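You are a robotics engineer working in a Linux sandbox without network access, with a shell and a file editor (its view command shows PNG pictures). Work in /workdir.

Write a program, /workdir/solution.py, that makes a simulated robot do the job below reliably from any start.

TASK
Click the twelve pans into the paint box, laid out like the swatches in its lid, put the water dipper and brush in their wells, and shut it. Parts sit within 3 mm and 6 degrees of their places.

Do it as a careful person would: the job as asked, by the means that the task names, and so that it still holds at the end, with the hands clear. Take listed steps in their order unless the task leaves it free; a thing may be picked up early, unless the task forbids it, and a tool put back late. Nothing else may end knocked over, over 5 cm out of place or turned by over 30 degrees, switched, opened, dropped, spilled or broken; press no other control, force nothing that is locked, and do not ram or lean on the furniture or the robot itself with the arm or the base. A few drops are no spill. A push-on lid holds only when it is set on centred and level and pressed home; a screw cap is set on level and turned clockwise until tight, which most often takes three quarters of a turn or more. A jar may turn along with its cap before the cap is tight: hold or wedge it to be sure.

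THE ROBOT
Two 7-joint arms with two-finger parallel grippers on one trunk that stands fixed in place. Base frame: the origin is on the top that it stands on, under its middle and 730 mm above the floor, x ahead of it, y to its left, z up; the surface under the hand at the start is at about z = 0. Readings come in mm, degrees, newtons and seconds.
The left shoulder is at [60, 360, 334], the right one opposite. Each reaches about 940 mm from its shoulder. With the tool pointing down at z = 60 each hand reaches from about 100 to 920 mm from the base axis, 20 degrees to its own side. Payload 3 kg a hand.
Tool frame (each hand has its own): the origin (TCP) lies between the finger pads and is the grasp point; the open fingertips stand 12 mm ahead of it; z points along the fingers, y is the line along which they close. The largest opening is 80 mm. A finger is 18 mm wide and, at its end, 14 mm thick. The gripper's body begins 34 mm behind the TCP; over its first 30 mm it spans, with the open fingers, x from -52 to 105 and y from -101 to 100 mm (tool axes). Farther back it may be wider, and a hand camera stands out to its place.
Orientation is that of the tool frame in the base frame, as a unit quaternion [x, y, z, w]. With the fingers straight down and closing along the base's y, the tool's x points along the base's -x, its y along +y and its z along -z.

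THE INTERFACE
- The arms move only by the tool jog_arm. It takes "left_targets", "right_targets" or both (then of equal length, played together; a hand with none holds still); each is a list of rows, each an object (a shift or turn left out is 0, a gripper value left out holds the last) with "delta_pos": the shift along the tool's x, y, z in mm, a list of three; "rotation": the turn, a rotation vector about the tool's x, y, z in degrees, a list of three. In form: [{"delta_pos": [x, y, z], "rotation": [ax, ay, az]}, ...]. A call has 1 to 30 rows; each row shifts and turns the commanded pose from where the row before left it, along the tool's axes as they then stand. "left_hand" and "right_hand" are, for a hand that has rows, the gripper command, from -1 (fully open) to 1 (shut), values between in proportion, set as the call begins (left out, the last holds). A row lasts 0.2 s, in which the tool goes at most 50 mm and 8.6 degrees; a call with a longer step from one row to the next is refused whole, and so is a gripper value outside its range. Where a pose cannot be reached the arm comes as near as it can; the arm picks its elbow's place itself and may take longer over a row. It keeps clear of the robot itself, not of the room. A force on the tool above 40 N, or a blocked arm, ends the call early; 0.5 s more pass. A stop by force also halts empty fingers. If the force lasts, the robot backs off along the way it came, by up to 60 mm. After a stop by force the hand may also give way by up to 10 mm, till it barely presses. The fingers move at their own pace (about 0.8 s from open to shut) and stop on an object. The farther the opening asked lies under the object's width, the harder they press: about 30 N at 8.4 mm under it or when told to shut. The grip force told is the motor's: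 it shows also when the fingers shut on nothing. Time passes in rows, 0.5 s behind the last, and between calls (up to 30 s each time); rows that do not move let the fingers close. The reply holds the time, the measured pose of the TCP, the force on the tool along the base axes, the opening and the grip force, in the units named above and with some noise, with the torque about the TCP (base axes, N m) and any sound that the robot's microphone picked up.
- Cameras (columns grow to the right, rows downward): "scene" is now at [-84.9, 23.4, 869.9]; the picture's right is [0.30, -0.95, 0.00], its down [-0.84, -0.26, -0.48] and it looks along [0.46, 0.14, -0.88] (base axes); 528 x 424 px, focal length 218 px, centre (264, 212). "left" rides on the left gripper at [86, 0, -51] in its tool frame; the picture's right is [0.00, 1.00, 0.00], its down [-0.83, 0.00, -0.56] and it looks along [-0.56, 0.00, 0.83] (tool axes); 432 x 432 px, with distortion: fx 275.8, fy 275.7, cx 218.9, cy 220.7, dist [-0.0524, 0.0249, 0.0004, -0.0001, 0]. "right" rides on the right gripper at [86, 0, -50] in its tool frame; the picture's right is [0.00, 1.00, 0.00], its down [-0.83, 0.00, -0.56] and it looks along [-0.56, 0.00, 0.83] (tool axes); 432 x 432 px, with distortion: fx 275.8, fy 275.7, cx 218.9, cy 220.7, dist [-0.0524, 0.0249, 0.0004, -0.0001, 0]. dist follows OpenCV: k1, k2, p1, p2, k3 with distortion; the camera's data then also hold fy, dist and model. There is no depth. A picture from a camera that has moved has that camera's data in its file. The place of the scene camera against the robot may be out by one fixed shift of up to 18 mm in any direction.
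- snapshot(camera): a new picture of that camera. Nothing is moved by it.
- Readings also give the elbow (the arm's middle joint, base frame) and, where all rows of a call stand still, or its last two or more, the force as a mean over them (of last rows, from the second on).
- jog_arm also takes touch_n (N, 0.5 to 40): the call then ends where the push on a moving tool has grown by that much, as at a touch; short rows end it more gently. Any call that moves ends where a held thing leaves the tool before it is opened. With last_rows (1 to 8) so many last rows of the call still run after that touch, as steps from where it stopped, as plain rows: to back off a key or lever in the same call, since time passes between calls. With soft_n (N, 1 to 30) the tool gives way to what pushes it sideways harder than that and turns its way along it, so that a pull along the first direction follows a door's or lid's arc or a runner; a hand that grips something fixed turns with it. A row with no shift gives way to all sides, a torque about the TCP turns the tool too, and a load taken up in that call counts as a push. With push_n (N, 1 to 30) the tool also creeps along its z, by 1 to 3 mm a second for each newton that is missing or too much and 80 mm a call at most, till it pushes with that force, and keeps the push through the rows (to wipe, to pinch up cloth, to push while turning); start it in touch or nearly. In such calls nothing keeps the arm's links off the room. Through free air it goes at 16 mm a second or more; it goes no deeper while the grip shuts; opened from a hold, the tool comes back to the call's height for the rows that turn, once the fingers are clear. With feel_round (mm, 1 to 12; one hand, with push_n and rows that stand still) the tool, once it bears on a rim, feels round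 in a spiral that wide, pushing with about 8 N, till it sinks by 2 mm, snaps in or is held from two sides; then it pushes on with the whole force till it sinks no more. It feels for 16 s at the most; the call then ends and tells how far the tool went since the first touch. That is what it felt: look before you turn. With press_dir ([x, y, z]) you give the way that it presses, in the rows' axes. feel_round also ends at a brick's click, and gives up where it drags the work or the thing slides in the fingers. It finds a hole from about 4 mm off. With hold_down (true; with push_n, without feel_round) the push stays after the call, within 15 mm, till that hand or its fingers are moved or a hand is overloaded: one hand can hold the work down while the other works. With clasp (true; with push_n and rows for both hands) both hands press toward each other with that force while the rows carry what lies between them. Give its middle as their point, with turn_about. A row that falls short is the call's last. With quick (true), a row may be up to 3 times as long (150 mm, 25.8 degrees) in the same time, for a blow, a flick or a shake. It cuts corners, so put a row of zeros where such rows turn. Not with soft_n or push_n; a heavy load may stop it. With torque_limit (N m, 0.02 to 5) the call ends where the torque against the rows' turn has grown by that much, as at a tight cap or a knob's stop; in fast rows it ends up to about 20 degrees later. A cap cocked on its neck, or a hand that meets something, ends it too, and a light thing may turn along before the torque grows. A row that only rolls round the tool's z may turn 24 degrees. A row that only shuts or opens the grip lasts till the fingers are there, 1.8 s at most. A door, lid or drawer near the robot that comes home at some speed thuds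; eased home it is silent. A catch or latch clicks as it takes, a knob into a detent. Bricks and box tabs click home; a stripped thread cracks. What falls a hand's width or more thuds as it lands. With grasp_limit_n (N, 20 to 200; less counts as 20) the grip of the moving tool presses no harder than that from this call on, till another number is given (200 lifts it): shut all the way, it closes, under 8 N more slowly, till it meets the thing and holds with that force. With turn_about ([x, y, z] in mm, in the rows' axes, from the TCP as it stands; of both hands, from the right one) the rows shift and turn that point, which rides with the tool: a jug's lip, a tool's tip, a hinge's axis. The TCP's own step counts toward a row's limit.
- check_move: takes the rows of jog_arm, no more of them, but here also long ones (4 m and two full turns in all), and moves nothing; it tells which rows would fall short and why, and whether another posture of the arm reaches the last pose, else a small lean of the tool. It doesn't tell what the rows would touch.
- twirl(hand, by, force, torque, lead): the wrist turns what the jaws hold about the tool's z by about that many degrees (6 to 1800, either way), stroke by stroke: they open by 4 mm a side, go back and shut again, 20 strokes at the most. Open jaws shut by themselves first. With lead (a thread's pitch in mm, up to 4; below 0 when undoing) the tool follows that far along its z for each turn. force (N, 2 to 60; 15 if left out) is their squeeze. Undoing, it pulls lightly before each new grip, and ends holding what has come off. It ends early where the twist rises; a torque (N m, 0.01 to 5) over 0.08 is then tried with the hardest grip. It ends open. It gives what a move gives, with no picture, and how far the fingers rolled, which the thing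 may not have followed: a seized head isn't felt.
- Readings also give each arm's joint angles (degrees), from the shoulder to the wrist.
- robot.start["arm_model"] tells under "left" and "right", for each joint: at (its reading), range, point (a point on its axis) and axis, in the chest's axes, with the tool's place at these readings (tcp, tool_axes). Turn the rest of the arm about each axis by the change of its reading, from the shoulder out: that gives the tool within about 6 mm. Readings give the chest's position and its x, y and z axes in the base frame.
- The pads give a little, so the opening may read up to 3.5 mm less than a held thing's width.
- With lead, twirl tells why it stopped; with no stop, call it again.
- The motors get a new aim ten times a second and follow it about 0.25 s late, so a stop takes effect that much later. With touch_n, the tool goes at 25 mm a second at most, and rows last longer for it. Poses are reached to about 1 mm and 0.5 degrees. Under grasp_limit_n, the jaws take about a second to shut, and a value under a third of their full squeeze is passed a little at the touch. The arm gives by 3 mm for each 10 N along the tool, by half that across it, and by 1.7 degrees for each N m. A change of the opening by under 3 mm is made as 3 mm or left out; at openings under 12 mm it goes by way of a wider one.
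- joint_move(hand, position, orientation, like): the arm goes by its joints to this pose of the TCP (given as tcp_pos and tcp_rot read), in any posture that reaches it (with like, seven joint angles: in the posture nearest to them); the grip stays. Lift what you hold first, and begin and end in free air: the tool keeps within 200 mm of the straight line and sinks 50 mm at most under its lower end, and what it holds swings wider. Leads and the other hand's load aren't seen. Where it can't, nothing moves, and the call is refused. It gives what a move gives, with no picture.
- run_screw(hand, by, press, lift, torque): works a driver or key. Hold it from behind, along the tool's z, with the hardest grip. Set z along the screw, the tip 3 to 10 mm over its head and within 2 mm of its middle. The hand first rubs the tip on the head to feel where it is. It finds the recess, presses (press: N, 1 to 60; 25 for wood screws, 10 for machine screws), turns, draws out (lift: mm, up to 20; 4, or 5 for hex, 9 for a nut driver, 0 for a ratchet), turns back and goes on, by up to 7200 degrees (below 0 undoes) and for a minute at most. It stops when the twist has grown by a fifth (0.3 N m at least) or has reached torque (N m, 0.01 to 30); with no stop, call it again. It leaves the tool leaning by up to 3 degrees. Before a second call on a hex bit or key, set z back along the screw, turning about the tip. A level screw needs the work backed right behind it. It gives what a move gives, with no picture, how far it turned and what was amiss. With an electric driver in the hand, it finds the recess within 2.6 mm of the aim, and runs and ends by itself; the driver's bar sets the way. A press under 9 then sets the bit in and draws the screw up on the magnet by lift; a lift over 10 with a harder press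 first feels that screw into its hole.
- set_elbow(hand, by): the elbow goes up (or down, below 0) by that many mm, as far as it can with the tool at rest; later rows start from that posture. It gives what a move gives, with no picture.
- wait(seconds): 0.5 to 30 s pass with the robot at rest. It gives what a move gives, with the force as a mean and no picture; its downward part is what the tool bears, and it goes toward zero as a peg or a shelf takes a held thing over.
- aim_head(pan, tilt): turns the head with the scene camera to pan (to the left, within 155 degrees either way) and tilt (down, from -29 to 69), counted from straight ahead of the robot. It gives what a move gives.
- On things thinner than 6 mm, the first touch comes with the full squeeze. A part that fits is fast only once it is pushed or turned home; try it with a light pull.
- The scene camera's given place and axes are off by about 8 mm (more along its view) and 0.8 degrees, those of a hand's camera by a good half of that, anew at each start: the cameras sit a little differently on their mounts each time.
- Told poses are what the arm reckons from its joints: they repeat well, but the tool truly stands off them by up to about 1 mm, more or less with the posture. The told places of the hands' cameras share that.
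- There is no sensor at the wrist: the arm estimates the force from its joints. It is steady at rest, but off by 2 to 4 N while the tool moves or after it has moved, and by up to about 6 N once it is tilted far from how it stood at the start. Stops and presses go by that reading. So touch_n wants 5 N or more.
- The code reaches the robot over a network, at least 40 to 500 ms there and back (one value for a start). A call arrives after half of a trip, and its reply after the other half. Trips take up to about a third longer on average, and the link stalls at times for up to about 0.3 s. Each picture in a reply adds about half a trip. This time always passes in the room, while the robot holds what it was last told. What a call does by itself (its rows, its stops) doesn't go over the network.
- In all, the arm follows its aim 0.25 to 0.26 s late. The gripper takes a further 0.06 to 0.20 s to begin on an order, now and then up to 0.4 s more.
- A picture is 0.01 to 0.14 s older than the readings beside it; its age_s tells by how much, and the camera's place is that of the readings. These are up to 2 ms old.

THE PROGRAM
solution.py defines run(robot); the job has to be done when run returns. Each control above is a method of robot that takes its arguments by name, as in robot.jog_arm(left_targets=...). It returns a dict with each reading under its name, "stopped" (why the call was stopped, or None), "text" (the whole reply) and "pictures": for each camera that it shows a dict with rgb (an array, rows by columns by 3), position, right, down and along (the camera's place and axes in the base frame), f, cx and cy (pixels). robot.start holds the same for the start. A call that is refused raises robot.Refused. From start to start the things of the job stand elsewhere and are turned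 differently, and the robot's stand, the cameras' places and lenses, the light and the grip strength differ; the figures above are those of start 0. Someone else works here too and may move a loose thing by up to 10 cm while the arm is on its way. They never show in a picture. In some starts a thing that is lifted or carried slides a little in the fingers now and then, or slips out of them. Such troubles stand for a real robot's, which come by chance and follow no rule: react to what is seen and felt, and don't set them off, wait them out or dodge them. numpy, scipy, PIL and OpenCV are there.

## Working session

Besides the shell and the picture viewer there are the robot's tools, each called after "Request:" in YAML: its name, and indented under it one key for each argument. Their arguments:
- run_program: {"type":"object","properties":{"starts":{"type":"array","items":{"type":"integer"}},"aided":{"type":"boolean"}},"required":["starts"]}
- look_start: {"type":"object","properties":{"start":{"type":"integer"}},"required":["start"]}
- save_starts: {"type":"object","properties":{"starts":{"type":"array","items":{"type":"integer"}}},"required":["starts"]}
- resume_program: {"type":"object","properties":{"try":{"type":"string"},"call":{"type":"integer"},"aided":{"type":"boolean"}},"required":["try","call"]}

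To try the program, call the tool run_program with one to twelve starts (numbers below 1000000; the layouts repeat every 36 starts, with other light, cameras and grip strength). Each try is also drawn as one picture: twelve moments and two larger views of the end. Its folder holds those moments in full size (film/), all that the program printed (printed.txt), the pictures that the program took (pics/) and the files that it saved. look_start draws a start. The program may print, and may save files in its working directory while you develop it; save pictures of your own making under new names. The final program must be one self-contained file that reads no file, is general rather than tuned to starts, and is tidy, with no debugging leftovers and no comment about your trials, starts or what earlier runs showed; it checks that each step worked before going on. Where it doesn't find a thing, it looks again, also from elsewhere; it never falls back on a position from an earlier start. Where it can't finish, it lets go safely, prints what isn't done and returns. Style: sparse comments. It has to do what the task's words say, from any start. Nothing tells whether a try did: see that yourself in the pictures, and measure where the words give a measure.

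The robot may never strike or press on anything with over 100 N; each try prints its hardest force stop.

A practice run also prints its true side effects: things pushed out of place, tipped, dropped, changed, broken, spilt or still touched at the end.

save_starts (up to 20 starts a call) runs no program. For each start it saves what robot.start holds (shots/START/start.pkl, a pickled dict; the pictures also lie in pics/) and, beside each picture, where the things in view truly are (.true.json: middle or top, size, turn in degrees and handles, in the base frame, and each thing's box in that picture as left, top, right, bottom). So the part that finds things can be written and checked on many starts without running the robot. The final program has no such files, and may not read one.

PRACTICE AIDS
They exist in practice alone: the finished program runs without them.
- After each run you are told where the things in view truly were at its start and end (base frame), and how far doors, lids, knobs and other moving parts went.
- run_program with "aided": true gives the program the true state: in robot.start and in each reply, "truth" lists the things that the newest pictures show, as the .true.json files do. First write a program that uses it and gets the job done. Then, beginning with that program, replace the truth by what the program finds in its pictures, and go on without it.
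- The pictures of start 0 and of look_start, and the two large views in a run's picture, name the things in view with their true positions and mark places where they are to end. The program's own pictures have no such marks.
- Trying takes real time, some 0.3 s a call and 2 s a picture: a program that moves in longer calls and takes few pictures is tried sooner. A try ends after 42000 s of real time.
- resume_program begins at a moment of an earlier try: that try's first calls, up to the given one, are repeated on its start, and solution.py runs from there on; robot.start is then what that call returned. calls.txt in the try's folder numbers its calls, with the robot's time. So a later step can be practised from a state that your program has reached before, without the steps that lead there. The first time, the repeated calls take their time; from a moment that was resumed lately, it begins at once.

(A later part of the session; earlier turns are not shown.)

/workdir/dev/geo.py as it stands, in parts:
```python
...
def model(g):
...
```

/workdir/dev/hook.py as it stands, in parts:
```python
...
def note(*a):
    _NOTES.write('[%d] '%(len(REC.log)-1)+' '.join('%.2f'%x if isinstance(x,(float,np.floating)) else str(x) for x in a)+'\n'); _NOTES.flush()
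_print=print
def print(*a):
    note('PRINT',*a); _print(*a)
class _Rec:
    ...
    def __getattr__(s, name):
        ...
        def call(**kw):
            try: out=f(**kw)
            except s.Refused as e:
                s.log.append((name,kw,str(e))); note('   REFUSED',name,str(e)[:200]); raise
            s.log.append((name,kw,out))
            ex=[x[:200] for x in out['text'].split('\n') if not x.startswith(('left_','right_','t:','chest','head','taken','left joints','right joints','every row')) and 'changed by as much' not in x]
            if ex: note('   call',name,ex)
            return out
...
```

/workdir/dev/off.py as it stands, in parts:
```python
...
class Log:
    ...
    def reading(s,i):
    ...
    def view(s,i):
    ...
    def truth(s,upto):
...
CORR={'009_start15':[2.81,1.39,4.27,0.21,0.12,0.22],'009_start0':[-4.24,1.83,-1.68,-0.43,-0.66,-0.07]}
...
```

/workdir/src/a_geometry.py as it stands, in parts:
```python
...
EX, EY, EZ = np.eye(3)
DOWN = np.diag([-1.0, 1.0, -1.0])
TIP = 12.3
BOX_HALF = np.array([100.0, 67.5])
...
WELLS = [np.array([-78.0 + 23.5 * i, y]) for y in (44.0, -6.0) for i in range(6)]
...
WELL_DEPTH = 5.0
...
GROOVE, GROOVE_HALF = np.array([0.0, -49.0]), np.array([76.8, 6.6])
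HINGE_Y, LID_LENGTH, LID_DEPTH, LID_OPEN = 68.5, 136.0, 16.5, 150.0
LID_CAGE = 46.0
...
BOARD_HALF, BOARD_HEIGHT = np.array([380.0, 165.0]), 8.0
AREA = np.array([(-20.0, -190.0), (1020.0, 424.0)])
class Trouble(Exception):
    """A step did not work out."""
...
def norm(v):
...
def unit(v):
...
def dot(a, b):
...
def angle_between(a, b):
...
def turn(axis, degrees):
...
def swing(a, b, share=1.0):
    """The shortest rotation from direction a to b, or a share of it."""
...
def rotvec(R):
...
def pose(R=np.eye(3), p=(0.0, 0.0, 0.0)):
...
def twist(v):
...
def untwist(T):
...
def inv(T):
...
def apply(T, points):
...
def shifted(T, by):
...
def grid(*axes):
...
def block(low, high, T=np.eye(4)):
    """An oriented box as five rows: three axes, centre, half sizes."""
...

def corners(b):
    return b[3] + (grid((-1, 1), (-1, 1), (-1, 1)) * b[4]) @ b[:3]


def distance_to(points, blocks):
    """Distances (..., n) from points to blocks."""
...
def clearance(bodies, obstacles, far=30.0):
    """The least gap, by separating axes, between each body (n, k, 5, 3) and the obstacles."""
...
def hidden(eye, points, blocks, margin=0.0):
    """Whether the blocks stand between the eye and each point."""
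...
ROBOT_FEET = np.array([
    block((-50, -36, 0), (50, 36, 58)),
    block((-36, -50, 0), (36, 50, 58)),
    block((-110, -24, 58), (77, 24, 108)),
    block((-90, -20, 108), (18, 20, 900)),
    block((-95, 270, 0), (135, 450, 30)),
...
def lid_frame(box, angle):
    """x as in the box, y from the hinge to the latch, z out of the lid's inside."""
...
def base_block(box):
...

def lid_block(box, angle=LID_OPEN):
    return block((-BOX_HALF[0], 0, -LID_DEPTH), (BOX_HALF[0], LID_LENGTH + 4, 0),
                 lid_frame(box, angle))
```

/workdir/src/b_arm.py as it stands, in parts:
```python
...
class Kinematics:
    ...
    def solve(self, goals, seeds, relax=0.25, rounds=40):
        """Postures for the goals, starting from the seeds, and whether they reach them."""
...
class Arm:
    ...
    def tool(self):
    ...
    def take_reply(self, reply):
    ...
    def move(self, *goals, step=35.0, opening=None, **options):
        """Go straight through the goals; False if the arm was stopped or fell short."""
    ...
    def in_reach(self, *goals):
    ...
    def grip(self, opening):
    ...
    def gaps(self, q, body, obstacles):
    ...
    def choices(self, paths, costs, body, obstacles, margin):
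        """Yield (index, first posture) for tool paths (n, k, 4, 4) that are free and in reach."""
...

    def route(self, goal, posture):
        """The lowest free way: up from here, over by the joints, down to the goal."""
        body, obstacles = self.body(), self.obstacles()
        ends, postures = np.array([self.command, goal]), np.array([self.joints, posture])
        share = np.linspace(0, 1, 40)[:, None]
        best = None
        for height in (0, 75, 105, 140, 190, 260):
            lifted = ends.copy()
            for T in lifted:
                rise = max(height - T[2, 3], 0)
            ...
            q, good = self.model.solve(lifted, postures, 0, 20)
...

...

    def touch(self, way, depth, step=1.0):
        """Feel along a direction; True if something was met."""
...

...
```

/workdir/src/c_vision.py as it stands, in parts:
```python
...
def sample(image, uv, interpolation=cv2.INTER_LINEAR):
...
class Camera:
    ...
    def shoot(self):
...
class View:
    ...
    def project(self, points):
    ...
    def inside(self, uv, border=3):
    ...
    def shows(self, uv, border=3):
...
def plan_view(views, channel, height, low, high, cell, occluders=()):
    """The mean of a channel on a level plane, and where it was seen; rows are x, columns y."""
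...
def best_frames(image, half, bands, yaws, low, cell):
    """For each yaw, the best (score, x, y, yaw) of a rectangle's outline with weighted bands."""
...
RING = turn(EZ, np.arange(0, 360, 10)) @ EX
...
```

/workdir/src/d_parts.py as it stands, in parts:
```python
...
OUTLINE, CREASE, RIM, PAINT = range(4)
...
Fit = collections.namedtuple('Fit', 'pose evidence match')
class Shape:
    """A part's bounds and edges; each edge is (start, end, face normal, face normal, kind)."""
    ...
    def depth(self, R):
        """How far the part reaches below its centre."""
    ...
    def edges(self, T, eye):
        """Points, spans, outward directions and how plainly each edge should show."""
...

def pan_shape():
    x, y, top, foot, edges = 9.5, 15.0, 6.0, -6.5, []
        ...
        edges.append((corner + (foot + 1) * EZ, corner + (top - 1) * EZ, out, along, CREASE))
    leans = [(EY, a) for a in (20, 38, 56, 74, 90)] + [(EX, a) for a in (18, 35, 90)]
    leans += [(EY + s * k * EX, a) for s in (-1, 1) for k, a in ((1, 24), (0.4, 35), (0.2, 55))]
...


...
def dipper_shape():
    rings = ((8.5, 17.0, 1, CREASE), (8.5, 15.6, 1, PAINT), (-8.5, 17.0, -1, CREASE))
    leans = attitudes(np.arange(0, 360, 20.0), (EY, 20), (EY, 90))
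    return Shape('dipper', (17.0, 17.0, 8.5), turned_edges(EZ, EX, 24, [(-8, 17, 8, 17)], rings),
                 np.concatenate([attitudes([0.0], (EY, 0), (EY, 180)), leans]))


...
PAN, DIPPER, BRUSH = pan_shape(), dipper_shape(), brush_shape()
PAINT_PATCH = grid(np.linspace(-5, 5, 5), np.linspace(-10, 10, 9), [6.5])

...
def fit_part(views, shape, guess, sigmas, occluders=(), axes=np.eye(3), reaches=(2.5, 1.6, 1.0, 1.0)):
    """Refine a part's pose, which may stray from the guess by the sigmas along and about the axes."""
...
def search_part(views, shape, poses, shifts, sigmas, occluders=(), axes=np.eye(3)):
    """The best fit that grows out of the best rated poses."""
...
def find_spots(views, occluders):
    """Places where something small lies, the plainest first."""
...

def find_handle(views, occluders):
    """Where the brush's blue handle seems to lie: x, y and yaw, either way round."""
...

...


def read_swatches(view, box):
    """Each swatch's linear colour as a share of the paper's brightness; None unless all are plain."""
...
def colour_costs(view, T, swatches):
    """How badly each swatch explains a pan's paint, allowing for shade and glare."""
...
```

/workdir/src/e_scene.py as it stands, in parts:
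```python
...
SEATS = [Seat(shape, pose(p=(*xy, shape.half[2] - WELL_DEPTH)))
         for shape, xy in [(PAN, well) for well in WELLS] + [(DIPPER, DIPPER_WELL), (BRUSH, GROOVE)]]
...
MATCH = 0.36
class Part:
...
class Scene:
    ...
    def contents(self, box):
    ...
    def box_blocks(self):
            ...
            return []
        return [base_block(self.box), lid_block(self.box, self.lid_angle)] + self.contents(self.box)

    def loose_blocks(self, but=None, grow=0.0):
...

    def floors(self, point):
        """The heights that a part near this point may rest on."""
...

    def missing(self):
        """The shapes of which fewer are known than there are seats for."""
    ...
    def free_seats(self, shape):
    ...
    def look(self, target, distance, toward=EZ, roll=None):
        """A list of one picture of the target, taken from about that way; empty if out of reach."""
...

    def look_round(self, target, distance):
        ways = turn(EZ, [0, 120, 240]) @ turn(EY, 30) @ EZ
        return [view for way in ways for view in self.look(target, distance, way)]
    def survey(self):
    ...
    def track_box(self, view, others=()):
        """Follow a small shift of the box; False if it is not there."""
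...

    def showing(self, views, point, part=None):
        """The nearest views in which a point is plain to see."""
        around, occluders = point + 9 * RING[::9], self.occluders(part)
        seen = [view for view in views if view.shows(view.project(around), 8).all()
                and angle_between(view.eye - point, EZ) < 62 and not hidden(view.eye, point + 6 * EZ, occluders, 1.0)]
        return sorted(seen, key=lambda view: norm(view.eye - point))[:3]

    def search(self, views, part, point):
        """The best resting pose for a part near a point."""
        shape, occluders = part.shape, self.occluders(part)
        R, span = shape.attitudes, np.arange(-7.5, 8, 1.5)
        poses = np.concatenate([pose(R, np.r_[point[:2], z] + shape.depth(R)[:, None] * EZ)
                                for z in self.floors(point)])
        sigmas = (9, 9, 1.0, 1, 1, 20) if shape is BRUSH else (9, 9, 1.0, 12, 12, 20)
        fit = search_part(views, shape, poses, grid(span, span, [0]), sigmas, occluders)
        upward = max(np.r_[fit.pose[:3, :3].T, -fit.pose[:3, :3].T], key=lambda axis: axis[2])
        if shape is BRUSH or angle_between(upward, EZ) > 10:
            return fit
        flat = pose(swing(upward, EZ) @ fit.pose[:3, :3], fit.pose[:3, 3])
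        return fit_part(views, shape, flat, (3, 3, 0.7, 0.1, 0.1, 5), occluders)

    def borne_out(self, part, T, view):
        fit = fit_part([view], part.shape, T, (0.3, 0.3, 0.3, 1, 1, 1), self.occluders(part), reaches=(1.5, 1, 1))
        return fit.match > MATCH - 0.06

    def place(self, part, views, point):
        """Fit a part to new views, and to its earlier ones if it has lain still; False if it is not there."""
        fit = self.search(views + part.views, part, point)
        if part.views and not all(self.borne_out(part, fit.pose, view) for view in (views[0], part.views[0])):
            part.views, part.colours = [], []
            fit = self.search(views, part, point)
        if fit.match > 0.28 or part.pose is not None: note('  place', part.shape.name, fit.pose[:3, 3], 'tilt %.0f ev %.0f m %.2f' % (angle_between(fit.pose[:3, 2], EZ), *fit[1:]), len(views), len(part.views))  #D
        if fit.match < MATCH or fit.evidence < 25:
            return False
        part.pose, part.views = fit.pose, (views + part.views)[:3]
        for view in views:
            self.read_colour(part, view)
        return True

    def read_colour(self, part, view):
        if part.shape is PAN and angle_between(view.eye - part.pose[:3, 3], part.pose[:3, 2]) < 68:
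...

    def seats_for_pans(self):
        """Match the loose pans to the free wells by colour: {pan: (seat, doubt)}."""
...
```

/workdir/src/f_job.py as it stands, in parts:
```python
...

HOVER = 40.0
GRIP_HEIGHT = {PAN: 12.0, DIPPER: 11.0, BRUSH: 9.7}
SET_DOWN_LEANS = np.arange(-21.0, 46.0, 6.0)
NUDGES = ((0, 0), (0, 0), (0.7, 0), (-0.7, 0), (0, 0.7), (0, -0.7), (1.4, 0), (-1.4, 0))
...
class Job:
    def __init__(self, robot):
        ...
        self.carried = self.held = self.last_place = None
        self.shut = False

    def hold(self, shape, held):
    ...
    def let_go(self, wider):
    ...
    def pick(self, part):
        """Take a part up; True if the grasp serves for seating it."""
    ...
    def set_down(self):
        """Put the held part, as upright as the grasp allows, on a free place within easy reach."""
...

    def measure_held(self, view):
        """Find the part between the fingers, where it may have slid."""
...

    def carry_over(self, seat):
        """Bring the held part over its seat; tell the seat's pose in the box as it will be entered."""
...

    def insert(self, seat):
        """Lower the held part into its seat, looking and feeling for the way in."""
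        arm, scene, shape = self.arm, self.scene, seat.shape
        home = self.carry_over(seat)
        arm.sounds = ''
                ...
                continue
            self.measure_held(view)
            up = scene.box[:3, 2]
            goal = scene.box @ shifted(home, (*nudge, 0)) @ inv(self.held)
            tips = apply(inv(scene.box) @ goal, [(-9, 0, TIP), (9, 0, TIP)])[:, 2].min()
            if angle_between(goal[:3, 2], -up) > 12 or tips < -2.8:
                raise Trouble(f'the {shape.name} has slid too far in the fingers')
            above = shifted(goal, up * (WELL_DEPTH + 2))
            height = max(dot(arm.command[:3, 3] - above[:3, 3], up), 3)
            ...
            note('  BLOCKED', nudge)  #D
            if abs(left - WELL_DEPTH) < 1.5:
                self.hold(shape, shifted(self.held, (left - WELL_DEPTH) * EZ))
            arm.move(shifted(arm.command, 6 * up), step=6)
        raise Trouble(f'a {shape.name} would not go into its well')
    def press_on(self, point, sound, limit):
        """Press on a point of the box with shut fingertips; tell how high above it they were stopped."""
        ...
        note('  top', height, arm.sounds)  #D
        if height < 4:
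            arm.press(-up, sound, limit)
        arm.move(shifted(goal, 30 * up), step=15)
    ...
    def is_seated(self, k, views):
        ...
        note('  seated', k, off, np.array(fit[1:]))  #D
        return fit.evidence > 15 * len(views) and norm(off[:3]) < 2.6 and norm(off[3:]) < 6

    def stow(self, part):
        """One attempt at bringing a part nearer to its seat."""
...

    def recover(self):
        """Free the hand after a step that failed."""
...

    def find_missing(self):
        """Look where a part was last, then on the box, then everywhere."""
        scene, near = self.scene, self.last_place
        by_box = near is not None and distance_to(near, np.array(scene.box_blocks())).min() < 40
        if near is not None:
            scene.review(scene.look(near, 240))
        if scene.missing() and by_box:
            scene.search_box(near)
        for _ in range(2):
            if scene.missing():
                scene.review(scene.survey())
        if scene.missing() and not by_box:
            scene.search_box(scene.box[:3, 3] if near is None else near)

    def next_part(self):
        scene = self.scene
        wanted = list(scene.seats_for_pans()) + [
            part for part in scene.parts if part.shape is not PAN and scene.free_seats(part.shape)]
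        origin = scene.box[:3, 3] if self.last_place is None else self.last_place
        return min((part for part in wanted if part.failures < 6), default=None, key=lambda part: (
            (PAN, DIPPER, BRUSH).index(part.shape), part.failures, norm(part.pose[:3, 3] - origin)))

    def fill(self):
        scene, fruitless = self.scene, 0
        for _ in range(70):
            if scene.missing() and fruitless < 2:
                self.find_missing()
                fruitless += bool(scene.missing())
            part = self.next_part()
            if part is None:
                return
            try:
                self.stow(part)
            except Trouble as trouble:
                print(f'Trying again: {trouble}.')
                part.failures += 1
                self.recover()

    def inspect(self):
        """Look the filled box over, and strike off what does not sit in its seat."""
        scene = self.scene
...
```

```bash
cd /workdir && cat > /tmp/t9.py <<'E'
import sys; sys.path.insert(0,'/workdir/dev')
from off import *
g=Log('010_start1',[2.97,0.95,0.9,0.12,-0.03,-0.27])
def mk(P,shaded=False):
    x,y,top,foot,inset,pz,cor=P; edges=[]
    for out, reach, side in ((EX, x, y), (-EX, x, y), (EY, y, x), (-EY, y, x)):
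        along = np.cross(EZ, out)
        for ins, z, face, kind in ((0, top, EZ, OUTLINE if shaded else RIM), (0, foot, -EZ, CREASE), (inset, pz, out if shaded else EZ, PAINT)):
            middle, half = out * (reach - ins) + z * EZ, along * ((14 if side>12 else 8.5) - 1.2*(ins>0))
            edges.append((middle - half, middle + half, face, out, kind))
        corner = out * (reach-cor) + along * (side-cor)
        edges.append((corner -5 * EZ, corner + 5 * EZ, out, along, CREASE))
    return Shape('pan',(9.5,15,6.5),edges,None)
H=[];Ls=[]
tr=g.truth(60)
for l in open('/workdir/runs/010_start1/notes.txt'):
    m=re.match(r'\[(\d+)\]   held \[(.*?)\]',l)
    if m:
        v=g.view(int(m[1]))
        if v.opening<31: H.append((v,v.tool@pose(DOWN)@twist(np.array(m[2].split(),float))))
    m=re.match(r'\[(\d+)\] STOW pan',l)
    if m: last=int(m[1])
    m=re.match(r'\[(\d+)\]   hover .*\[(.*?)\]$',l)
    if m and int(m[1])<460:
        c=np.array(m[2].split(),float)
        for n,t in tr.items():
            if 'pan' in n and norm(c-t['centre'])<3 and t['tilt']==0:
                Ls.append(([g.view(last),g.view(int(m[1]))],pose(turn(EZ,t['yaw']),(*c[:2],t['foot_top_z'][0]+6.5))))
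print(len(H),len(Ls))
def loose(P):
    s=mk(P); F=[fit_part(v,s,T,(2,2,.3,.1,.1,3)) for v,T in Ls]; return np.mean([f.evidence for f in F]),np.mean([f.pose[2,3]-T[2,3] for f,(v,T) in zip(F,Ls)])
def held(P):
    s=mk(P,True); F=[fit_part([v],s,T,(.4,.6,.15,.3,.8,1),axes=v.tool[:3,:3],reaches=(1.6,1,1)) for v,T in H]; return np.mean([f.evidence for f in F]),0
P0=np.array([9.5,15,6,-6.5,1.2,6.3,0])
for f in (loose,held):
    P=P0.copy(); b=f(P); print(f.__name__,b)
    for st in (.4,.2,.1):
      for rep in range(2):
        for i in range(7):
            for d in (st,-st):
                Q=P.copy(); Q[i]+=d; c=f(Q)
                if c[0]>b[0]+.1: P,b=Q,c; break
    print(P,b)
for P in ([9.5,15,5.7,-5.6,1.1,5.9,.2],[9.4,14.9,5.7,-5.7,1.0,5.9,.1]):
  print(P,loose(P),held(P))
  s=mk(P,True)
  for v,T in H:
    f=fit_part([v],s,T,(4,.6,4,1,10,2),axes=v.tool[:3,:3]); f0=fit_part([v],s,T,(.4,.6,.15,.3,.8,1),axes=v.tool[:3,:3],reaches=(1.6,1,1))
    print(v.i,(f.pose[:3,3]-T[:3,3])@v.tool[:3,:3],rotvec(f.pose[:3,:3]@T[:3,:3].T)@v.tool[:3,:3],np.array(f[1:]),(f0.pose[:3,3]-T[:3,3])@v.tool[:3,:3],np.array(f0[1:]))
E
python3 /tmp/t9.py
```

```text
11 9
loose (np.float64(208.38687605295618), np.float64(-0.1249895261585851))
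[ 9.5 15.   6.  -5.7  1.2  5.9  0. ] (np.float64(212.60251240224466), np.float64(-0.015589016632611042))
held (np.float64(43.51994014040212), 0)
[ 9.1 15.   6.4 -6.1  0.8  5.9  0. ] (np.float64(52.90300885276527), 0)
[9.5, 15, 5.7, -5.6, 1.1, 5.9, 0.2] (np.float64(212.29188609305777), np.float64(0.007758063365899422)) (np.float64(52.10507023319124), 0)
67 [ 1.48  0.21 -1.46] [-0.09 -0.73  0.03] [52.61  0.32] [-0.13  0.08 -0.05] [51.57  0.31]
108 [ 0.98  0.05 -1.3 ] [ 0.01  0.15 -0.11] [49.68  0.4 ] [-0.47  0.05 -0.12] [51.41  0.41]
172 [ 0.19  0.05 -0.04] [ 0.03 -1.17 -0.22] [53.67  0.42] [0.15 0.05 0.02] [53.75  0.42]
204 [ 2.34  0.42 -2.33] [ 0.01 -1.16  0.17] [49.84  0.36] [-0.24  0.05 -0.07] [43.25  0.13]
240 [ 0.05  0.04 -0.29] [ 0.1  -0.8  -0.38] [52.78  0.38] [-0.19  0.02 -0.05] [52.82  0.38]
278 [ 0.41  0.02 -0.68] [-0.05 -0.17 -0.02] [50.92  0.41] [-0.32 -0.02 -0.09] [53.27  0.41]
341 [ 0.58  0.01 -0.78] [ 0.08 -0.09 -0.31] [51.58  0.37] [-0.31  0.03 -0.09] [54.08  0.38]
384 [ 0.36  0.06 -0.59] [-0.09 -1.07  0.11] [52.19  0.42] [-0.22  0.06 -0.07] [54.46  0.42]
424 [ 0.65  0.05 -0.52] [-0.05 -0.11  0.12] [52.1  0.4] [-0.03  0.03 -0.03] [54.4  0.4]
481 [ 0.81  0.04 -0.55] [ 0.14 -0.47 -0.41] [51.25  0.42] [ 0.07  0.07 -0.01] [53.61  0.42]
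661 [ 0.97  0.2  -0.84] [-0.01  0.64  0.09] [50.55  0.36] [-0.15  0.05 -0.05] [50.55  0.37]
[9.4, 14.9, 5.7, -5.7, 1.0, 5.9, 0.1] (np.float64(211.76318718954698), np.float64(0.044896159478407464)) (np.float64(52.05752445639095), 0)
67 [ 1.53  0.21 -1.53] [-0.1  -0.85  0.04] [52.7   0.32] [-0.15  0.08 -0.05] [52.43  0.3 ]
108 [ 1.03  0.05 -1.37] [ 0.01  0.   -0.11] [49.66  0.4 ] [-0.48  0.05 -0.12] [51.1   0.41]
172 [ 0.28  0.04 -0.14] [ 0.03 -1.32 -0.22] [53.64  0.42] [0.14 0.04 0.01] [53.8   0.42]
204 [ 2.39  0.43 -2.39] [ 0.05 -1.26  0.13] [49.64  0.35] [-0.24  0.05 -0.07] [42.2   0.13]
240 [ 0.13  0.05 -0.38] [ 0.1  -0.95 -0.37] [52.76  0.37] [-0.2   0.02 -0.06] [52.79  0.38]
278 [ 0.46  0.02 -0.76] [-0.04 -0.34 -0.02] [50.91  0.41] [-0.33 -0.01 -0.09] [53.28  0.41]
341 [ 0.64  0.01 -0.86] [ 0.08 -0.24 -0.31] [51.56  0.36] [-0.32  0.03 -0.09] [54.05  0.38]
384 [ 0.43  0.06 -0.68] [-0.09 -1.23  0.11] [52.19  0.42] [-0.22  0.06 -0.07] [54.32  0.42]
424 [ 0.71  0.05 -0.6 ] [-0.05 -0.26  0.13] [52.09  0.4 ] [-0.05  0.03 -0.04] [54.42  0.4 ]
481 [ 0.88  0.04 -0.63] [ 0.13 -0.61 -0.42] [51.23  0.41] [ 0.05  0.07 -0.02] [53.66  0.42]
661 [ 1.02  0.2  -0.91] [-0.01  0.5   0.1 ] [48.23  0.36] [-0.17  0.04 -0.06] [50.6   0.37]
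```

```bash
cd /workdir && cp -r src /tmp/src_v1 && python3 - <<'E'
import re
def sub(f,a,b,n=1):
    s=open(f).read(); assert s.count(a)>=1,(f,a); open(f,'w').write(s.replace(a,b) if n==0 else s.replace(a,b,n))
def between(f,a,b,new):
    s=open(f).read(); i=s.index(a); j=s.index(b,i) if b else len(s); open(f,'w').write(s[:i]+new+s[j:])
open('dev/ed.py','w').write('''def sub(f,a,b,n=1):
    f=[x for x in __import__('glob').glob('/workdir/src/%s_*.py'%f)][0] if len(f)==1 else f
    s=open(f).read(); assert s.count(a)>=1,(f,a); open(f,'w').write(s.replace(a,b) if n==0 else s.replace(a,b,n))
def between(f,a,b,new):
    f=[x for x in __import__('glob').glob('/workdir/src/%s_*.py'%f)][0] if len(f)==1 else f
    s=open(f).read(); i=s.index(a); j=s.index(b,i) if b else len(s); open(f,'w').write(s[:i]+new+s[j:])
''')
E
cat > /tmp/e1.py <<'E'
import sys; sys.path.insert(0,'/workdir/dev')
from ed import *
between('a','def lid_block(',None,'''def lid_blocks(box, angle):
    x, y, z, wall = BOX_HALF[0], LID_LENGTH, -LID_DEPTH, LID_WALL
    pieces = (((-x, 0, z), (x, y, z + wall)),
              ((-x, 0, z), (x, wall, 0)), ((-x, y - wall, z), (x, y + 4, 0)),
              ((-x, 0, z), (wall - x, y, 0)), ((x - wall, 0, z), (x, y, 0)))
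    return [block(low, high, lid_frame(box, angle)) for low, high in pieces]
''')
sub('a','HINGE_Y, LID_LENGTH, LID_DEPTH, LID_OPEN = 68.5, 136.0, 16.5, 150.0','HINGE_Y, LID_LENGTH, LID_DEPTH, LID_WALL, LID_OPEN = 68.5, 136.0, 16.5, 2.5, 150.0')

between('b','    def route(self','    def touch(self','''    def lifted(self, T, height):
        """A pose above T, drawn back along the tool and out from the arm's own foot."""
        rise, out = max(height - T[2, 3], 0), (T[:3, 3] - self.model.shoulder) * LEVEL
        room = np.clip(260 + 0.4 * height - norm(out), 0, 2 * height)
        return shifted(T, rise * EZ - min(rise, 40) * T[:3, 2] * LEVEL + room * unit(out))

    def route(self, goal, posture):
        """The lowest free way: up from here, over by the joints, down to the goal; or None."""
        body, obstacles = self.body(), self.obstacles()
        best, widest = None, 0.0
        for height in (0, 75, 105, 140, 190, 260, 340):
            here, there = self.lifted(self.command, height), self.lifted(goal, height)
            q, good = self.model.solve(np.array([here, there]), [self.joints, posture], 0, 20)
            if not good.all() and height:
                continue
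            up, over, down = (self.gaps(np.linspace(a, b, n), body, obstacles) for a, b, n in
                              ((self.joints, q[0], 8), (q[0], q[1], 40), (posture, q[1], 8)))
            if over.min() > widest + 1 and all(leg.min() > min(leg[0] - 1, 2) for leg in (up, down)):
                best, widest = (here, there, q[1], goal), over.min()
            if widest > 18:
                break
        return best

    def travel(self, here, there, posture, goal):
        """Follow a route; False if the arm did not get to its end."""
        if norm(here[:3, 3] - self.command[:3, 3]) > 1 and not self.move(here):
            return False
        near = np.abs(posture - self.joints).max() < 14
        if not (near and self.move(there)):
            try:
                reply = self.robot.joint_move(
                    hand='left', position=there[:3, 3].tolist(), like=posture.tolist(),
                    orientation=Rotation.from_matrix(there[:3, :3]).as_quat().tolist())
            except self.robot.Refused:
                return False
            self.command = there
            self.take_reply(reply)
            if reply['stopped']:
                return False
        if norm(there[:3, 3] - goal[:3, 3]) > 1:
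            self.move(goal)
        if norm(self.tool[:3, 3] - self.command[:3, 3]) > 4:
            self.command = self.tool
        return norm(self.tool[:3, 3] - goal[:3, 3]) < 6

    def begin_any(self, paths, costs, body, obstacles, margin):
        """Go to the first pose of the cheapest path that can be followed, and tell its index."""
        tries = 0
        for index, posture in itertools.islice(self.choices(paths, costs, body, obstacles, margin), 80):
            first, *rest = paths[index]
            route = self.route(first, posture)
            if route and self.travel(*route) and (not rest or self.in_reach(*rest)):
                return index
            tries += bool(route)
            if tries == 12:
                break
        return None

''')
sub('a',"DOWN = np.diag","LEVEL = np.array([1.0, 1.0, 0.0])\nDOWN = np.diag")

between('d','def pan_shape','    leans = [(EY','''def pan_shape(shaded=False):
    """In the hand's shade only the side that faces the camera is brighter than the paint."""
    x, y, top, foot, edges = 9.5, 15.0, 5.9, -5.7, []
    for out, reach, side in ((EX, x, y), (-EX, x, y), (EY, y, x), (-EY, y, x)):
        along = np.cross(EZ, out)
        for inset, z, face, kind in ((0, top, EZ, OUTLINE if shaded else RIM), (0, foot, -EZ, CREASE),
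                                     (1.15, top, out if shaded else EZ, PAINT)):
            middle, half = out * (reach - inset) + z * EZ, along * (side - 1 - inset)
            edges.append((middle - half, middle + half, face, out, kind))
        corner = out * reach + along * side
        edges.append((corner - 5 * EZ, corner + 5 * EZ, out, along, CREASE))
''')
sub('d','(-8.5, 17.0, -1, CREASE)','(-7.5, 17.0, -1, CREASE)')
sub('d','[(-8, 17, 8, 17)]','[(-7, 17, 8, 17)]')
sub('d','PAINT_PATCH = grid','HELD_PAN = pan_shape(shaded=True)\nHANDLE = grid(np.linspace(-58, 18, 20), (-2, 2), [4])\nPAINT_PATCH = grid')
between('d','def find_handle','def read_swatches','''def blueness(view):
    return np.clip((view.rgb[..., 2] - view.rgb[..., :2].max(2)) / (view.grey + 10) * 8, 0, 1)


def find_handle(views, height, occluders):
    """Where the brush's middle may lie, judging by its blue handle."""
    image, _ = plan_view(views, blueness, height, AREA[0], AREA[1], 2.0, occluders)
    bands = ((-5, 0, 1.0), (4, 9, -1.0))
    _, x, y, yaw = best_frames(image, np.array([50.0, 5.0]), bands, np.arange(0, 180, 4.0), AREA[0], 2.0)[0]
    return [(x, y, height) + turn(EZ, yaw) @ EX * ahead for ahead in (23, -23)]


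''')
E
python3 /tmp/e1.py; cat > /tmp/t10.py <<'E'
import sys; sys.path.insert(0,'/workdir/dev')
from off import *
for run,corr in (('010_start1',[2.97,0.95,0.9,0.12,-0.03,-0.27]),*CORR.items()):
    g=Log(run,corr); t=g.truth(60)['watercolor brush']; T=pose(turn(EZ,t['yaw']),t['centre']); out=[]
    for i in g.snaps[:60]:
        v=g.view(i); uv=v.project(apply(T,HANDLE))
        if v.shows(uv).all(): out.append((i,int(norm(v.eye-T[:3,3])),round(float(sample(blueness(v),uv).mean()),2)))
    print(run,out)
E
python3 /tmp/t10.py
```

```text
010_start1 [(16, 299, 1.0), (19, 303, 1.0), (40, 432, 0.98), (309, 379, 0.92)]
009_start15 [(16, 277, 1.0), (178, 169, 1.0)]
009_start0 [(16, 288, 0.99), (19, 307, 1.0), (167, 170, 0.97), (172, 132, 1.0)]
```

```bash
cd /workdir && cat > /tmp/e2.py <<'E'
import sys; sys.path.insert(0,'/workdir/dev')
from ed import *
sub('e',"return [base_block(self.box), lid_block(self.box, self.lid_angle)] + self.contents(self.box)","return [base_block(self.box)] + lid_blocks(self.box, self.lid_angle) + self.contents(self.box)")
between('e','    def floors(','    def missing(','''    def trays(self):
        """The frames of the deck and of the open lid's inside."""
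        return self.box, lid_frame(self.box, LID_OPEN) @ pose(p=(0, LID_LENGTH / 2, LID_WALL - LID_DEPTH))

    def on_box(self, point):
        return any(beyond(tray, BOX_HALF, point) < 0 and apply(inv(tray), point)[2] > -3 for tray in self.trays())

    def supports(self, point):
        """Frames on the surfaces that a part near this point may rest on."""
        deck, lid = self.trays()
        off_board, off_deck = beyond(self.board, BOARD_HALF, point), beyond(deck, BOX_HALF, point)
        if off_deck > 8 and self.on_box(point):
            levels = [(lid, 0), (lid, 3)]
        else:
            ground = [(self.board, -BOARD_HEIGHT)] * int(off_board > -12) + [(self.board, 0)] * int(off_board < 8)
            levels = ground * int(off_deck > -10) + [(deck, z) for z in (-4.5, -2, 0, 8)] * int(off_deck <= 8)
        return [frame @ pose(p=(*apply(inv(frame), point)[:2], z)) for frame, z in levels]

''')
sub('a','def corners(b):','''def beyond(frame, half, point):
    """How far a point lies outside a rectangle in the frame's plane."""
    return (np.abs(apply(inv(frame), point)[:2]) - half).max()


def corners(b):''')
between('e','    def showing(','    def seats_for_pans(','''    def showing(self, views, point, part=None):
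        """The nearest views in which a place or part is plain to see; on the box one is too few."""
        around = point + 9 * RING[::9] if part is None else apply(part.pose, 0.8 * part.shape.half * RING[::9])
        occluders = self.occluders(part)
        seen = [view for view in views if view.shows(view.project(around), 8).all()
                and angle_between(view.eye - point, EZ) < 62
                and not hidden(view.eye, point + 6 * EZ, occluders, 1.0)]
        if len(seen) == 1 and self.on_box(point):
            return []
        return sorted(seen, key=lambda view: norm(view.eye - point))[:3]

    def search(self, views, part, point):
        """The best resting pose for a part near a point."""
        shape, occluders, supports = part.shape, self.occluders(part), self.supports(point)
        R, span, axes = shape.attitudes, np.arange(-7.5, 8, 1.5), supports[0][:3, :3]
        poses = np.concatenate([support @ pose(R, shape.depth(R)[:, None] * EZ) for support in supports])
        sigmas = (9, 9, 1.0, 3, 3, 20) if shape is BRUSH else (9, 9, 1.0, 12, 12, 20)
        fit = search_part(views, shape, poses, grid(span, span, [0]) @ axes.T, sigmas, occluders, axes)
        R, centre = fit.pose[:3, :3], fit.pose[:3, 3]
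        if shape is BRUSH:
            side = unit(np.cross(EZ, R[:, 0]))
            R = np.c_[R[:, 0], side, np.cross(R[:, 0], side)]
            blue = sample(blueness(views[0]), views[0].project(apply(pose(R, centre), HANDLE))).mean()
            fit = Fit(pose(R, centre), fit.evidence, fit.match * (blue > 0.5))
        upward = max(np.r_[R.T, -R.T], key=lambda axis: dot(axis, axes[:, 2]))
        if fit.match < 0.1 or angle_between(upward, axes[:, 2]) > (2.5 if shape is BRUSH else 10):
            return fit
        flat = pose(swing(upward, axes[:, 2]) @ R, centre)
        return fit_part(views, shape, flat, (3, 3, 0.7, 0.1, 0.1, 5), occluders, axes)

    def borne_out(self, part, T, views):
        fit = fit_part(views, part.shape, T, (0.3, 0.3, 0.3, 1, 1, 1), self.occluders(part), reaches=(1.5, 1, 1))
        return fit.match > MATCH - 0.06

    def place(self, part, views, point):
        """Fit a part to new views, and to its earlier ones if it has lain still; False if it is not there."""
        fit = self.search(views + part.views, part, point)
        if part.views and not all(self.borne_out(part, fit.pose, some) for some in (views, part.views)):
            part.views, part.colours = [], []
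            fit = self.search(views, part, point)
        if fit.match > 0.28 or part.pose is not None: note('  place', part.shape.name, fit.pose[:3, 3], 'tilt %.0f ev %.0f m %.2f' % (angle_between(fit.pose[:3, 2], EZ), *fit[1:]), len(views), len(part.views))  #D
        if fit.match < MATCH or fit.evidence < 25:
            return False
        part.pose, part.views = fit.pose, (views + part.views)[:3]
        if part.shape is PAN:
            part.colours += [colour_costs(view, part.pose, self.swatches) for view in views
                             if angle_between(view.eye - part.pose[:3, 3], part.pose[:3, 2]) < 68]
        return True

    def discover(self, views, point, shapes):
        seen = self.showing(views, point)
        if not seen or (self.parts and distance_to(point, np.array(self.loose_blocks())).min() < 5):
            return
        for part in map(Part, shapes):
            if self.free_seats(part.shape) and self.place(part, seen, point):
                others = np.array(self.loose_blocks() + self.contents(self.box) + list(ROBOT_FEET))
                if clearance(part.shape.block(part.pose)[None, None], others)[0] > -3.5:
                    return self.parts.append(part)

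    def review(self, views):
        """Bring the list of loose parts up to date with these pictures."""
        if not views:
            return
        for part in list(self.parts):
            seen = self.showing(views, part.pose[:3, 3], part)
            if seen and not self.place(part, seen, part.pose[:3, 3]):
                self.parts.remove(part)
        fixed = list(ROBOT_FEET) + self.box_blocks()
        if BRUSH in self.missing():
            for point in find_handle(views, 13.0, fixed):
                self.discover(views, point, [BRUSH])
        for _, xy in find_spots(views, fixed):
            self.discover(views, np.r_[xy, 13.0], [PAN, DIPPER])

    def search_tray(self, tray):
        """Look for a part that has come to lie on the deck or in the lid."""
        views = self.look_round(tray[:3, 3], 190)
        if BRUSH in self.missing():
            for point in find_handle(views, tray[2, 3] + 9, ()):
                self.discover(views, point, [BRUSH])
        finds = []
        for shape in set(self.missing()) - {BRUSH}:
            for point in apply(tray, grid(np.linspace(-98, 98, 14), np.linspace(-68, 68, 10), [9])):
                seen = self.showing(views, point)
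                if seen:
                    finds.append((self.search(seen, Part(shape), point), shape))
        note('tray', [(f.pose[:3, 3].round(), round(f.evidence), round(f.match, 2)) for f, _ in sorted(finds, key=lambda find: -find[0].match)[:5]])  #D
        for fit, shape in sorted(finds, key=lambda find: -find[0].match)[:8]:
            if shape in self.missing():
                self.discover(views, fit.pose[:3, 3], [shape])

''')
between('f','    def measure_held(','    def carry_over(','''    def sits_as_gripped(self, view):
        """Whether the held part is still where the fingers took it."""
        shape, tool = self.carried, view.tool
        fit = fit_part([view], HELD_PAN if shape is PAN else shape, tool @ self.held,
                       (0.4, 0.6, 0.15, 0.3, 0.8, 1), axes=tool[:3, :3], reaches=(1.6, 1, 1))
        slide = (inv(tool) @ fit.pose - self.held)[:3, 3]
        note('  held', untwist(pose(DOWN) @ self.held), 'slide', slide, rotvec((inv(tool) @ fit.pose @ inv(self.held))[:3, :3]), np.array(fit[1:]))  #D
        if fit.evidence > 15:
            self.hold(shape, shifted(self.held, slide / 2))
        return fit.evidence > 15 and norm(slide) < 1.1

''')
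sub('f','''            self.measure_held(view)
            up = scene.box[:3, 2]
            goal = scene.box @ shifted(home, (*nudge, 0)) @ inv(self.held)
            tips = apply(inv(scene.box) @ goal, [(-9, 0, TIP), (9, 0, TIP)])[:, 2].min()
            if angle_between(goal[:3, 2], -up) > 12 or tips < -2.8:
                raise Trouble(f'the {shape.name} has slid too far in the fingers')
''','''            if not self.sits_as_gripped(view) and self.slides[k] < 3:
                self.slides[k] += 1
                raise Trouble(f'the {shape.name} has slid in the fingers')
            up = scene.box[:3, 2]
            goal = scene.box @ shifted(home, (*nudge, 0)) @ inv(self.held)
''')
sub('f','''    def insert(self, seat):''','''    def insert(self, k):''')
sub('f','''arm, scene, shape = self.arm, self.scene, seat.shape
''','''arm, scene, seat, shape = self.arm, self.scene, SEATS[k], self.carried
''')
sub('f','''            if abs(left - WELL_DEPTH) < 1.5:
                self.hold(shape, shifted(self.held, (left - WELL_DEPTH) * EZ))
''','')
sub('f','if height < 4:\n            arm.press','if height < 3.5:\n            arm.press')
between('f','    def stow(','    def recover(','''    def examine(self, part):
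        """Take a close look at a part, from a new side after each failure."""
        scene, place = self.scene, part.pose[:3, 3]
        distance = 180 if part.shape is BRUSH else 145
        facing = part.pose[:3, 2] * LEVEL * 0.7 + EZ
        if part.failures:
            facing = facing + 0.4 * turn(EZ, 130 * part.failures) @ EX
        if scene.on_box(place):
            scene.review(scene.look_round(place, distance, 40 * part.failures))
        else:
            scene.review(scene.look(place, distance, facing))

    def stow(self, part):
        """One attempt at bringing a part nearer to its seat."""
        scene, shape = self.scene, part.shape
        self.last_place = part.pose[:3, 3]
        self.examine(part)
        if part not in scene.parts:
            return
        k, doubt = scene.seats_for_parts().get(part, (None, np.inf))
        note('STOW', shape.name, k, doubt, part.pose[:3, 3], len(part.colours), 't', self.arm.reading['t'])  #D
        if part.colours and doubt > 0.5 * (1 + part.failures * (PAN not in scene.missing())):
            if not scene.on_box(self.last_place):
                raise Trouble('the colour of a pan is in doubt')
            doubt = np.inf
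        if self.pick(part) and np.isfinite(doubt):
            self.insert(k)
            self.secure(k)
        else:
            self.set_down()

    def secure(self, k):
        """Let go of a part in its seat, click it home if it is a pan, and see that it sits."""
        arm, scene, (shape, home) = self.arm, self.scene, SEATS[k]
        self.let_go(5)
        self.last_place = apply(scene.box, home[:3, 3])
        arm.move(shifted(arm.command, scene.box[:3, 2] * (16 if shape is PAN else 45)), step=10)
        for _ in range(3):
            if shape is PAN:
                self.press_on(home[:3, 3] + shape.half[2] * EZ, 'snap', 34)
            arm.grip(80)
            view = self.camera.shoot()
            scene.track_box(view, [shape.block(scene.box @ home)])
            clicked, seated = 'snap' in arm.sounds, self.is_seated(k, [view])
            if clicked or not seated or shape is not PAN:
                break
        if clicked or seated:
            scene.filled.add(k)

''')
between('f','    def find_missing(','    def inspect(','''    def find_missing(self):
        """Look where a part was last, then everywhere."""
        scene = self.scene
        near = scene.board[:3, 3] if self.last_place is None else self.last_place
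        trays = sorted(scene.trays(), key=lambda tray: beyond(tray, BOX_HALF, near))
        likely = 2 * (self.last_place is not None and beyond(trays[0], BOX_HALF, near) < 30)
        scene.review(scene.look(near, 240))
        for tray in trays[:likely] + [None, None] + trays[likely:]:
            if not scene.missing():
                break
            if tray is None:
                scene.review(scene.survey())
            else:
                scene.search_tray(tray)

    def next_part(self):
        """Strays on the box come first, then the pans, the nearest of them first."""
        scene = self.scene
        origin = scene.box[:3, 3] if self.last_place is None else self.last_place

        def turn_of(part):
            place = part.pose[:3, 3]
            return (part.failures // 2, not scene.on_box(place), (PAN, DIPPER, BRUSH).index(part.shape),
                    part.failures, norm(place - origin))

        return min((part for part in scene.seats_for_parts() if part.failures < 6), default=None, key=turn_of)

    def fill(self):
        scene, fruitless = self.scene, 0
        while self.attempts < MOST_ATTEMPTS:
            if scene.missing() and fruitless < (1 if self.next_part() else 2):
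                self.find_missing()
                fruitless += bool(scene.missing())
            elif scene.missing() and self.last_place is not None:
                scene.review(scene.look(self.last_place, 240))
            part = self.next_part()
            if part is None:
                return
            self.attempts += 1
            try:
                self.stow(part)
            except Trouble as trouble:
                print(f'Trying again: {trouble}.')
                part.failures += 1
                self.recover()

''')
sub('f','        self.shut = False\n','        self.slides, self.attempts, self.shut = collections.Counter(), 0, False\n')
sub('f','HOVER = 40.0\n','HOVER = 40.0\nMOST_ATTEMPTS = 70\n')
sub('f','return fit.evidence > 15 * len(views) and norm','return fit.match > 0.22 and norm')
between('e','    def seats_for_pans(',None,'''    def seats_for_parts(self):
        """Match the loose parts to the free seats, the pans by colour: {part: (seat, doubt)}."""
        matches = {part: (self.free_seats(part.shape)[0], 0.0) for part in self.parts
                   if part.shape is not PAN and self.free_seats(part.shape)}
        pans, seats = [part for part in self.parts if part.shape is PAN], self.free_seats(PAN)
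        if pans and seats:
            costs = np.array([np.mean(pan.colours or [np.full(len(WELLS), 3.0)], axis=0) for pan in pans])
            for i, j in zip(*linear_sum_assignment(costs[:, seats])):
                matches[pans[i]] = seats[j], costs[i, seats[j]] - costs[i].min() if pans[i].colours else np.inf
        return matches
''')
sub('e','''    def look_round(self, target, distance):
        ways = turn(EZ, [0, 120, 240]) @''','''    def look_round(self, target, distance, heading=0):
        ways = turn(EZ, heading + np.arange(0, 360, 120)) @''')
sub('/workdir/dev/hook.py',"            try: out=f(**kw)\n","            if len(s.log)>CAP: raise KeyError('dev cap')\n            try: out=f(**kw)\n")
sub('/workdir/dev/hook.py',"_print=print\n","CAP=1300\n_print=print\n")
E
python3 /tmp/e2.py; cat > /tmp/t11.py <<'E'
import sys,time; sys.path.insert(0,'/workdir/dev')
from off import *
g=Log('010_start1',[2.97,0.95,0.9,0.12,-0.03,-0.27])
job=Job(g.robot); sc=job.scene; sc.box=pose(turn(EZ,180),(449.8,100.1,21.9)); sc.board=pose(p=(450,10,8)); sc.swatches=np.ones((12,3))*.3
sc.filled={0,1,5,7,11}
for i in (297,300,303,306):
    v=g.view(i); sc.track_box(v)
    for k in sorted(sc.filled|{2,3}): job.is_seated(k,[v])
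V=[g.view(i) for i in (300,303,306)]
sc.look_round=lambda *a:V
for filled in ({0,1,5,7,11},{1,11}):
    sc.filled=filled; sc.parts=[]; sc.missing=lambda:[PAN]
    t=time.time(); sc.search_tray(sc.box); print(time.time()-t,[p.pose[:3,3] for p in sc.parts])
t=time.time(); sc.search_tray(sc.trays()[1]); print(time.time()-t)
sc.missing=lambda:[DIPPER,BRUSH]
t=time.time(); sc.search_tray(sc.box); print(time.time()-t)
E
python3 /tmp/t11.py
```

```text
  track box [-0.07  0.08  0.36  0.05 -0.02  0.11] 0.78
  seated 0 [-1.64 -0.39  0.7   0.62  0.04 -0.08] [71.1   0.67]
  seated 1 [-0.03 -0.02 -0.14  0.1  -0.28  0.2 ] [89.97  0.86]
  seated 2 [-0.41  0.18  0.2  -0.24 -0.14  0.05] [-5.95  0.04]
  seated 3 [-0.61 -0.28  0.27  0.37 -0.23 -0.17] [15.91  0.33]
  seated 5 [ 2.12 -0.33  0.5   0.49  1.03  0.07] [60.27  0.45]
  seated 7 [-1.12 -0.05  0.3   0.05 -0.33  0.24] [56.76  0.41]
  seated 11 [ 0.   -0.07  0.    0.16  0.19  0.13] [71.67  0.78]
  track box [-0.32 -0.01 -0.06 -0.02  0.05  0.05] 0.85
  seated 0 [-1.58  0.13 -0.24  0.05 -0.1  -1.3 ] [42.69  0.04]
  seated 1 [ 0.09  0.02 -0.1  -0.12  0.13  0.27] [70.65  0.76]
  seated 2 [ 0.41 -0.36 -0.28  0.17  0.05  0.29] [-0.51  0.05]
  seated 3 [-0.38 -0.08 -0.32 -0.04 -0.49  0.23] [-15.64   0.03]
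  seated 5 [ 1.19 -0.09  1.02  0.25 -0.29  0.38] [27.57  0.28]
  seated 7 [ 1.07  0.3   0.56 -0.35  0.29  0.05] [64.99  0.55]
  seated 11 [ 0.04  0.    0.05 -0.14  0.34  0.04] [51.84  0.45]
  track box [ 0.22  0.04  0.11  0.13 -0.11 -0.08] 0.94
  seated 0 [-0.53  0.03  0.45 -0.22  0.09 -0.6 ] [6.29 0.04]
  seated 1 [ 0.08 -0.01 -0.21 -0.53 -0.48  0.34] [71.46  0.68]
  seated 2 [ 0.48 -0.21 -1.   -0.67  0.17  0.43] [3.41 0.07]
  seated 3 [ 0.07 -0.05 -0.25 -0.15 -0.01 -0.04] [-14.7    0.07]
  seated 5 [ 0.   -0.04  0.03 -0.15 -0.01  0.34] [11.45  0.35]
  seated 7 [-0.29  0.23  0.65 -0.46  0.06 -0.36] [4.39 0.06]
  seated 11 [-0.02  0.09 -0.02 -0.29 -0.15  0.31] [72.78  0.76]
  track box [-0.09 -0.2  -0.15 -0.    0.09 -0.  ] 0.45
  track box [-0.09 -0.2  -0.15 -0.    0.09 -0.  ] 0.45
  seated 0 [-0.38 -0.36  0.59  0.34 -0.14  0.19] [7.97 0.03]
  seated 1 [ 0.1  -0.02 -0.04 -0.05 -0.37  0.1 ] [72.85  0.71]
  seated 2 [ 0.14  0.2  -0.33 -0.03  0.07  0.15] [2.36 0.07]
  seated 3 [ 0.79  0.24 -0.53 -0.21  0.14 -0.15] [-6.97  0.09]
  seated 5 [ 0.9  -0.42  0.49  0.54  0.42  0.05] [21.75  0.1 ]
  seated 7 [-0.47 -0.04  0.39  0.03  0.06  0.18] [4.33 0.08]
  seated 11 [-0.13  0.01 -0.03  0.21  0.17  0.17] [55.3   0.46]
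tray [(array([406.,  56.,  27.]), 153, np.float64(0.57)), (array([406.,  56.,  27.]), 154, np.float64(0.57)), (array([406.,  56.,  27.]), 153, np.float64(0.57)), (array([406.,  56.,  27.]), 154, np.float64(0.57)), (array([431.,  54.,  26.]), 58, np.float64(0.53))]
  place pan [406.23  56.4   26.8 ] tilt 26 ev 153 m 0.57 3 0
  place pan [406.23  56.4   26.8 ] tilt 26 ev 153 m 0.57 3 0
  place pan [406.23  56.4   26.8 ] tilt 26 ev 153 m 0.57 3 0
  place pan [406.23  56.4   26.8 ] tilt 26 ev 153 m 0.57 3 0
  place pan [431.1   53.89  26.69] tilt 180 ev 49 m 0.47 3 0
  place pan [509.8   56.05  26.97] tilt 27 ev 81 m 0.30 3 0
  place pan [479.31  55.32  20.91] tilt 180 ev 63 m 0.39 3 0
62.846580505371094 [array([431.1 ,  53.89,  26.69]), array([479.31,  55.32,  20.91])]
tray [(array([406.,  56.,  27.]), 248, np.float64(0.78)), (array([406.,  56.,  27.]), 248, np.float64(0.78)), (array([406.,  56.,  27.]), 248, np.float64(0.78)), (array([406.,  56.,  27.]), 248, np.float64(0.78)), (array([532.,  57.,  26.]), 219, np.float64(0.76))]
  place pan [406.2   56.43  26.78] tilt 26 ev 248 m 0.78 3 0
  place pan [531.5   56.68  26.21] tilt 24 ev 219 m 0.76 3 0
  place pan [507.11 105.74  26.33] tilt 20 ev 184 m 0.71 3 0
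58.0137619972229 [array([406.2 ,  56.43,  26.78]), array([531.5 ,  56.68,  26.21]), array([507.11, 105.74,  26.33])]
tray [(array([504., -11.,  37.]), 25, np.float64(0.31)), (array([481., -11.,  37.]), 24, np.float64(0.25)), (array([368.,  27.,  28.]), 33, np.float64(0.25)), (array([525.,  -8.,  42.]), 18, np.float64(0.24)), (array([395.,  25.,  30.]), 16, np.float64(0.19))]
  place pan [437.12 -12.5   38.11] tilt 150 ev 19 m 0.36 2 0
10.892023086547852
tray [(array([471., 160.,  47.]), 47, np.float64(0.43)), (array([503.,  53.,  24.]), 37, np.float64(0.4)), (array([406.,  55.,  35.]), 38, np.float64(0.39)), (array([450.,  56.,  33.]), 33, np.float64(0.37)), (array([479.,  56.,  24.]), 50, np.float64(0.35))]
  place dipper [471.67 160.07  47.04] tilt 90 ev 48 m 0.44 3 0
  place dipper [477.05  57.58  26.98] tilt 180 ev 44 m 0.32 3 0
  place dipper [501.34  52.84  24.61] tilt 180 ev 49 m 0.36 3 0
  place dipper [434.98  55.7   24.47] tilt 180 ev 30 m 0.32 3 0
31.318458318710327
```

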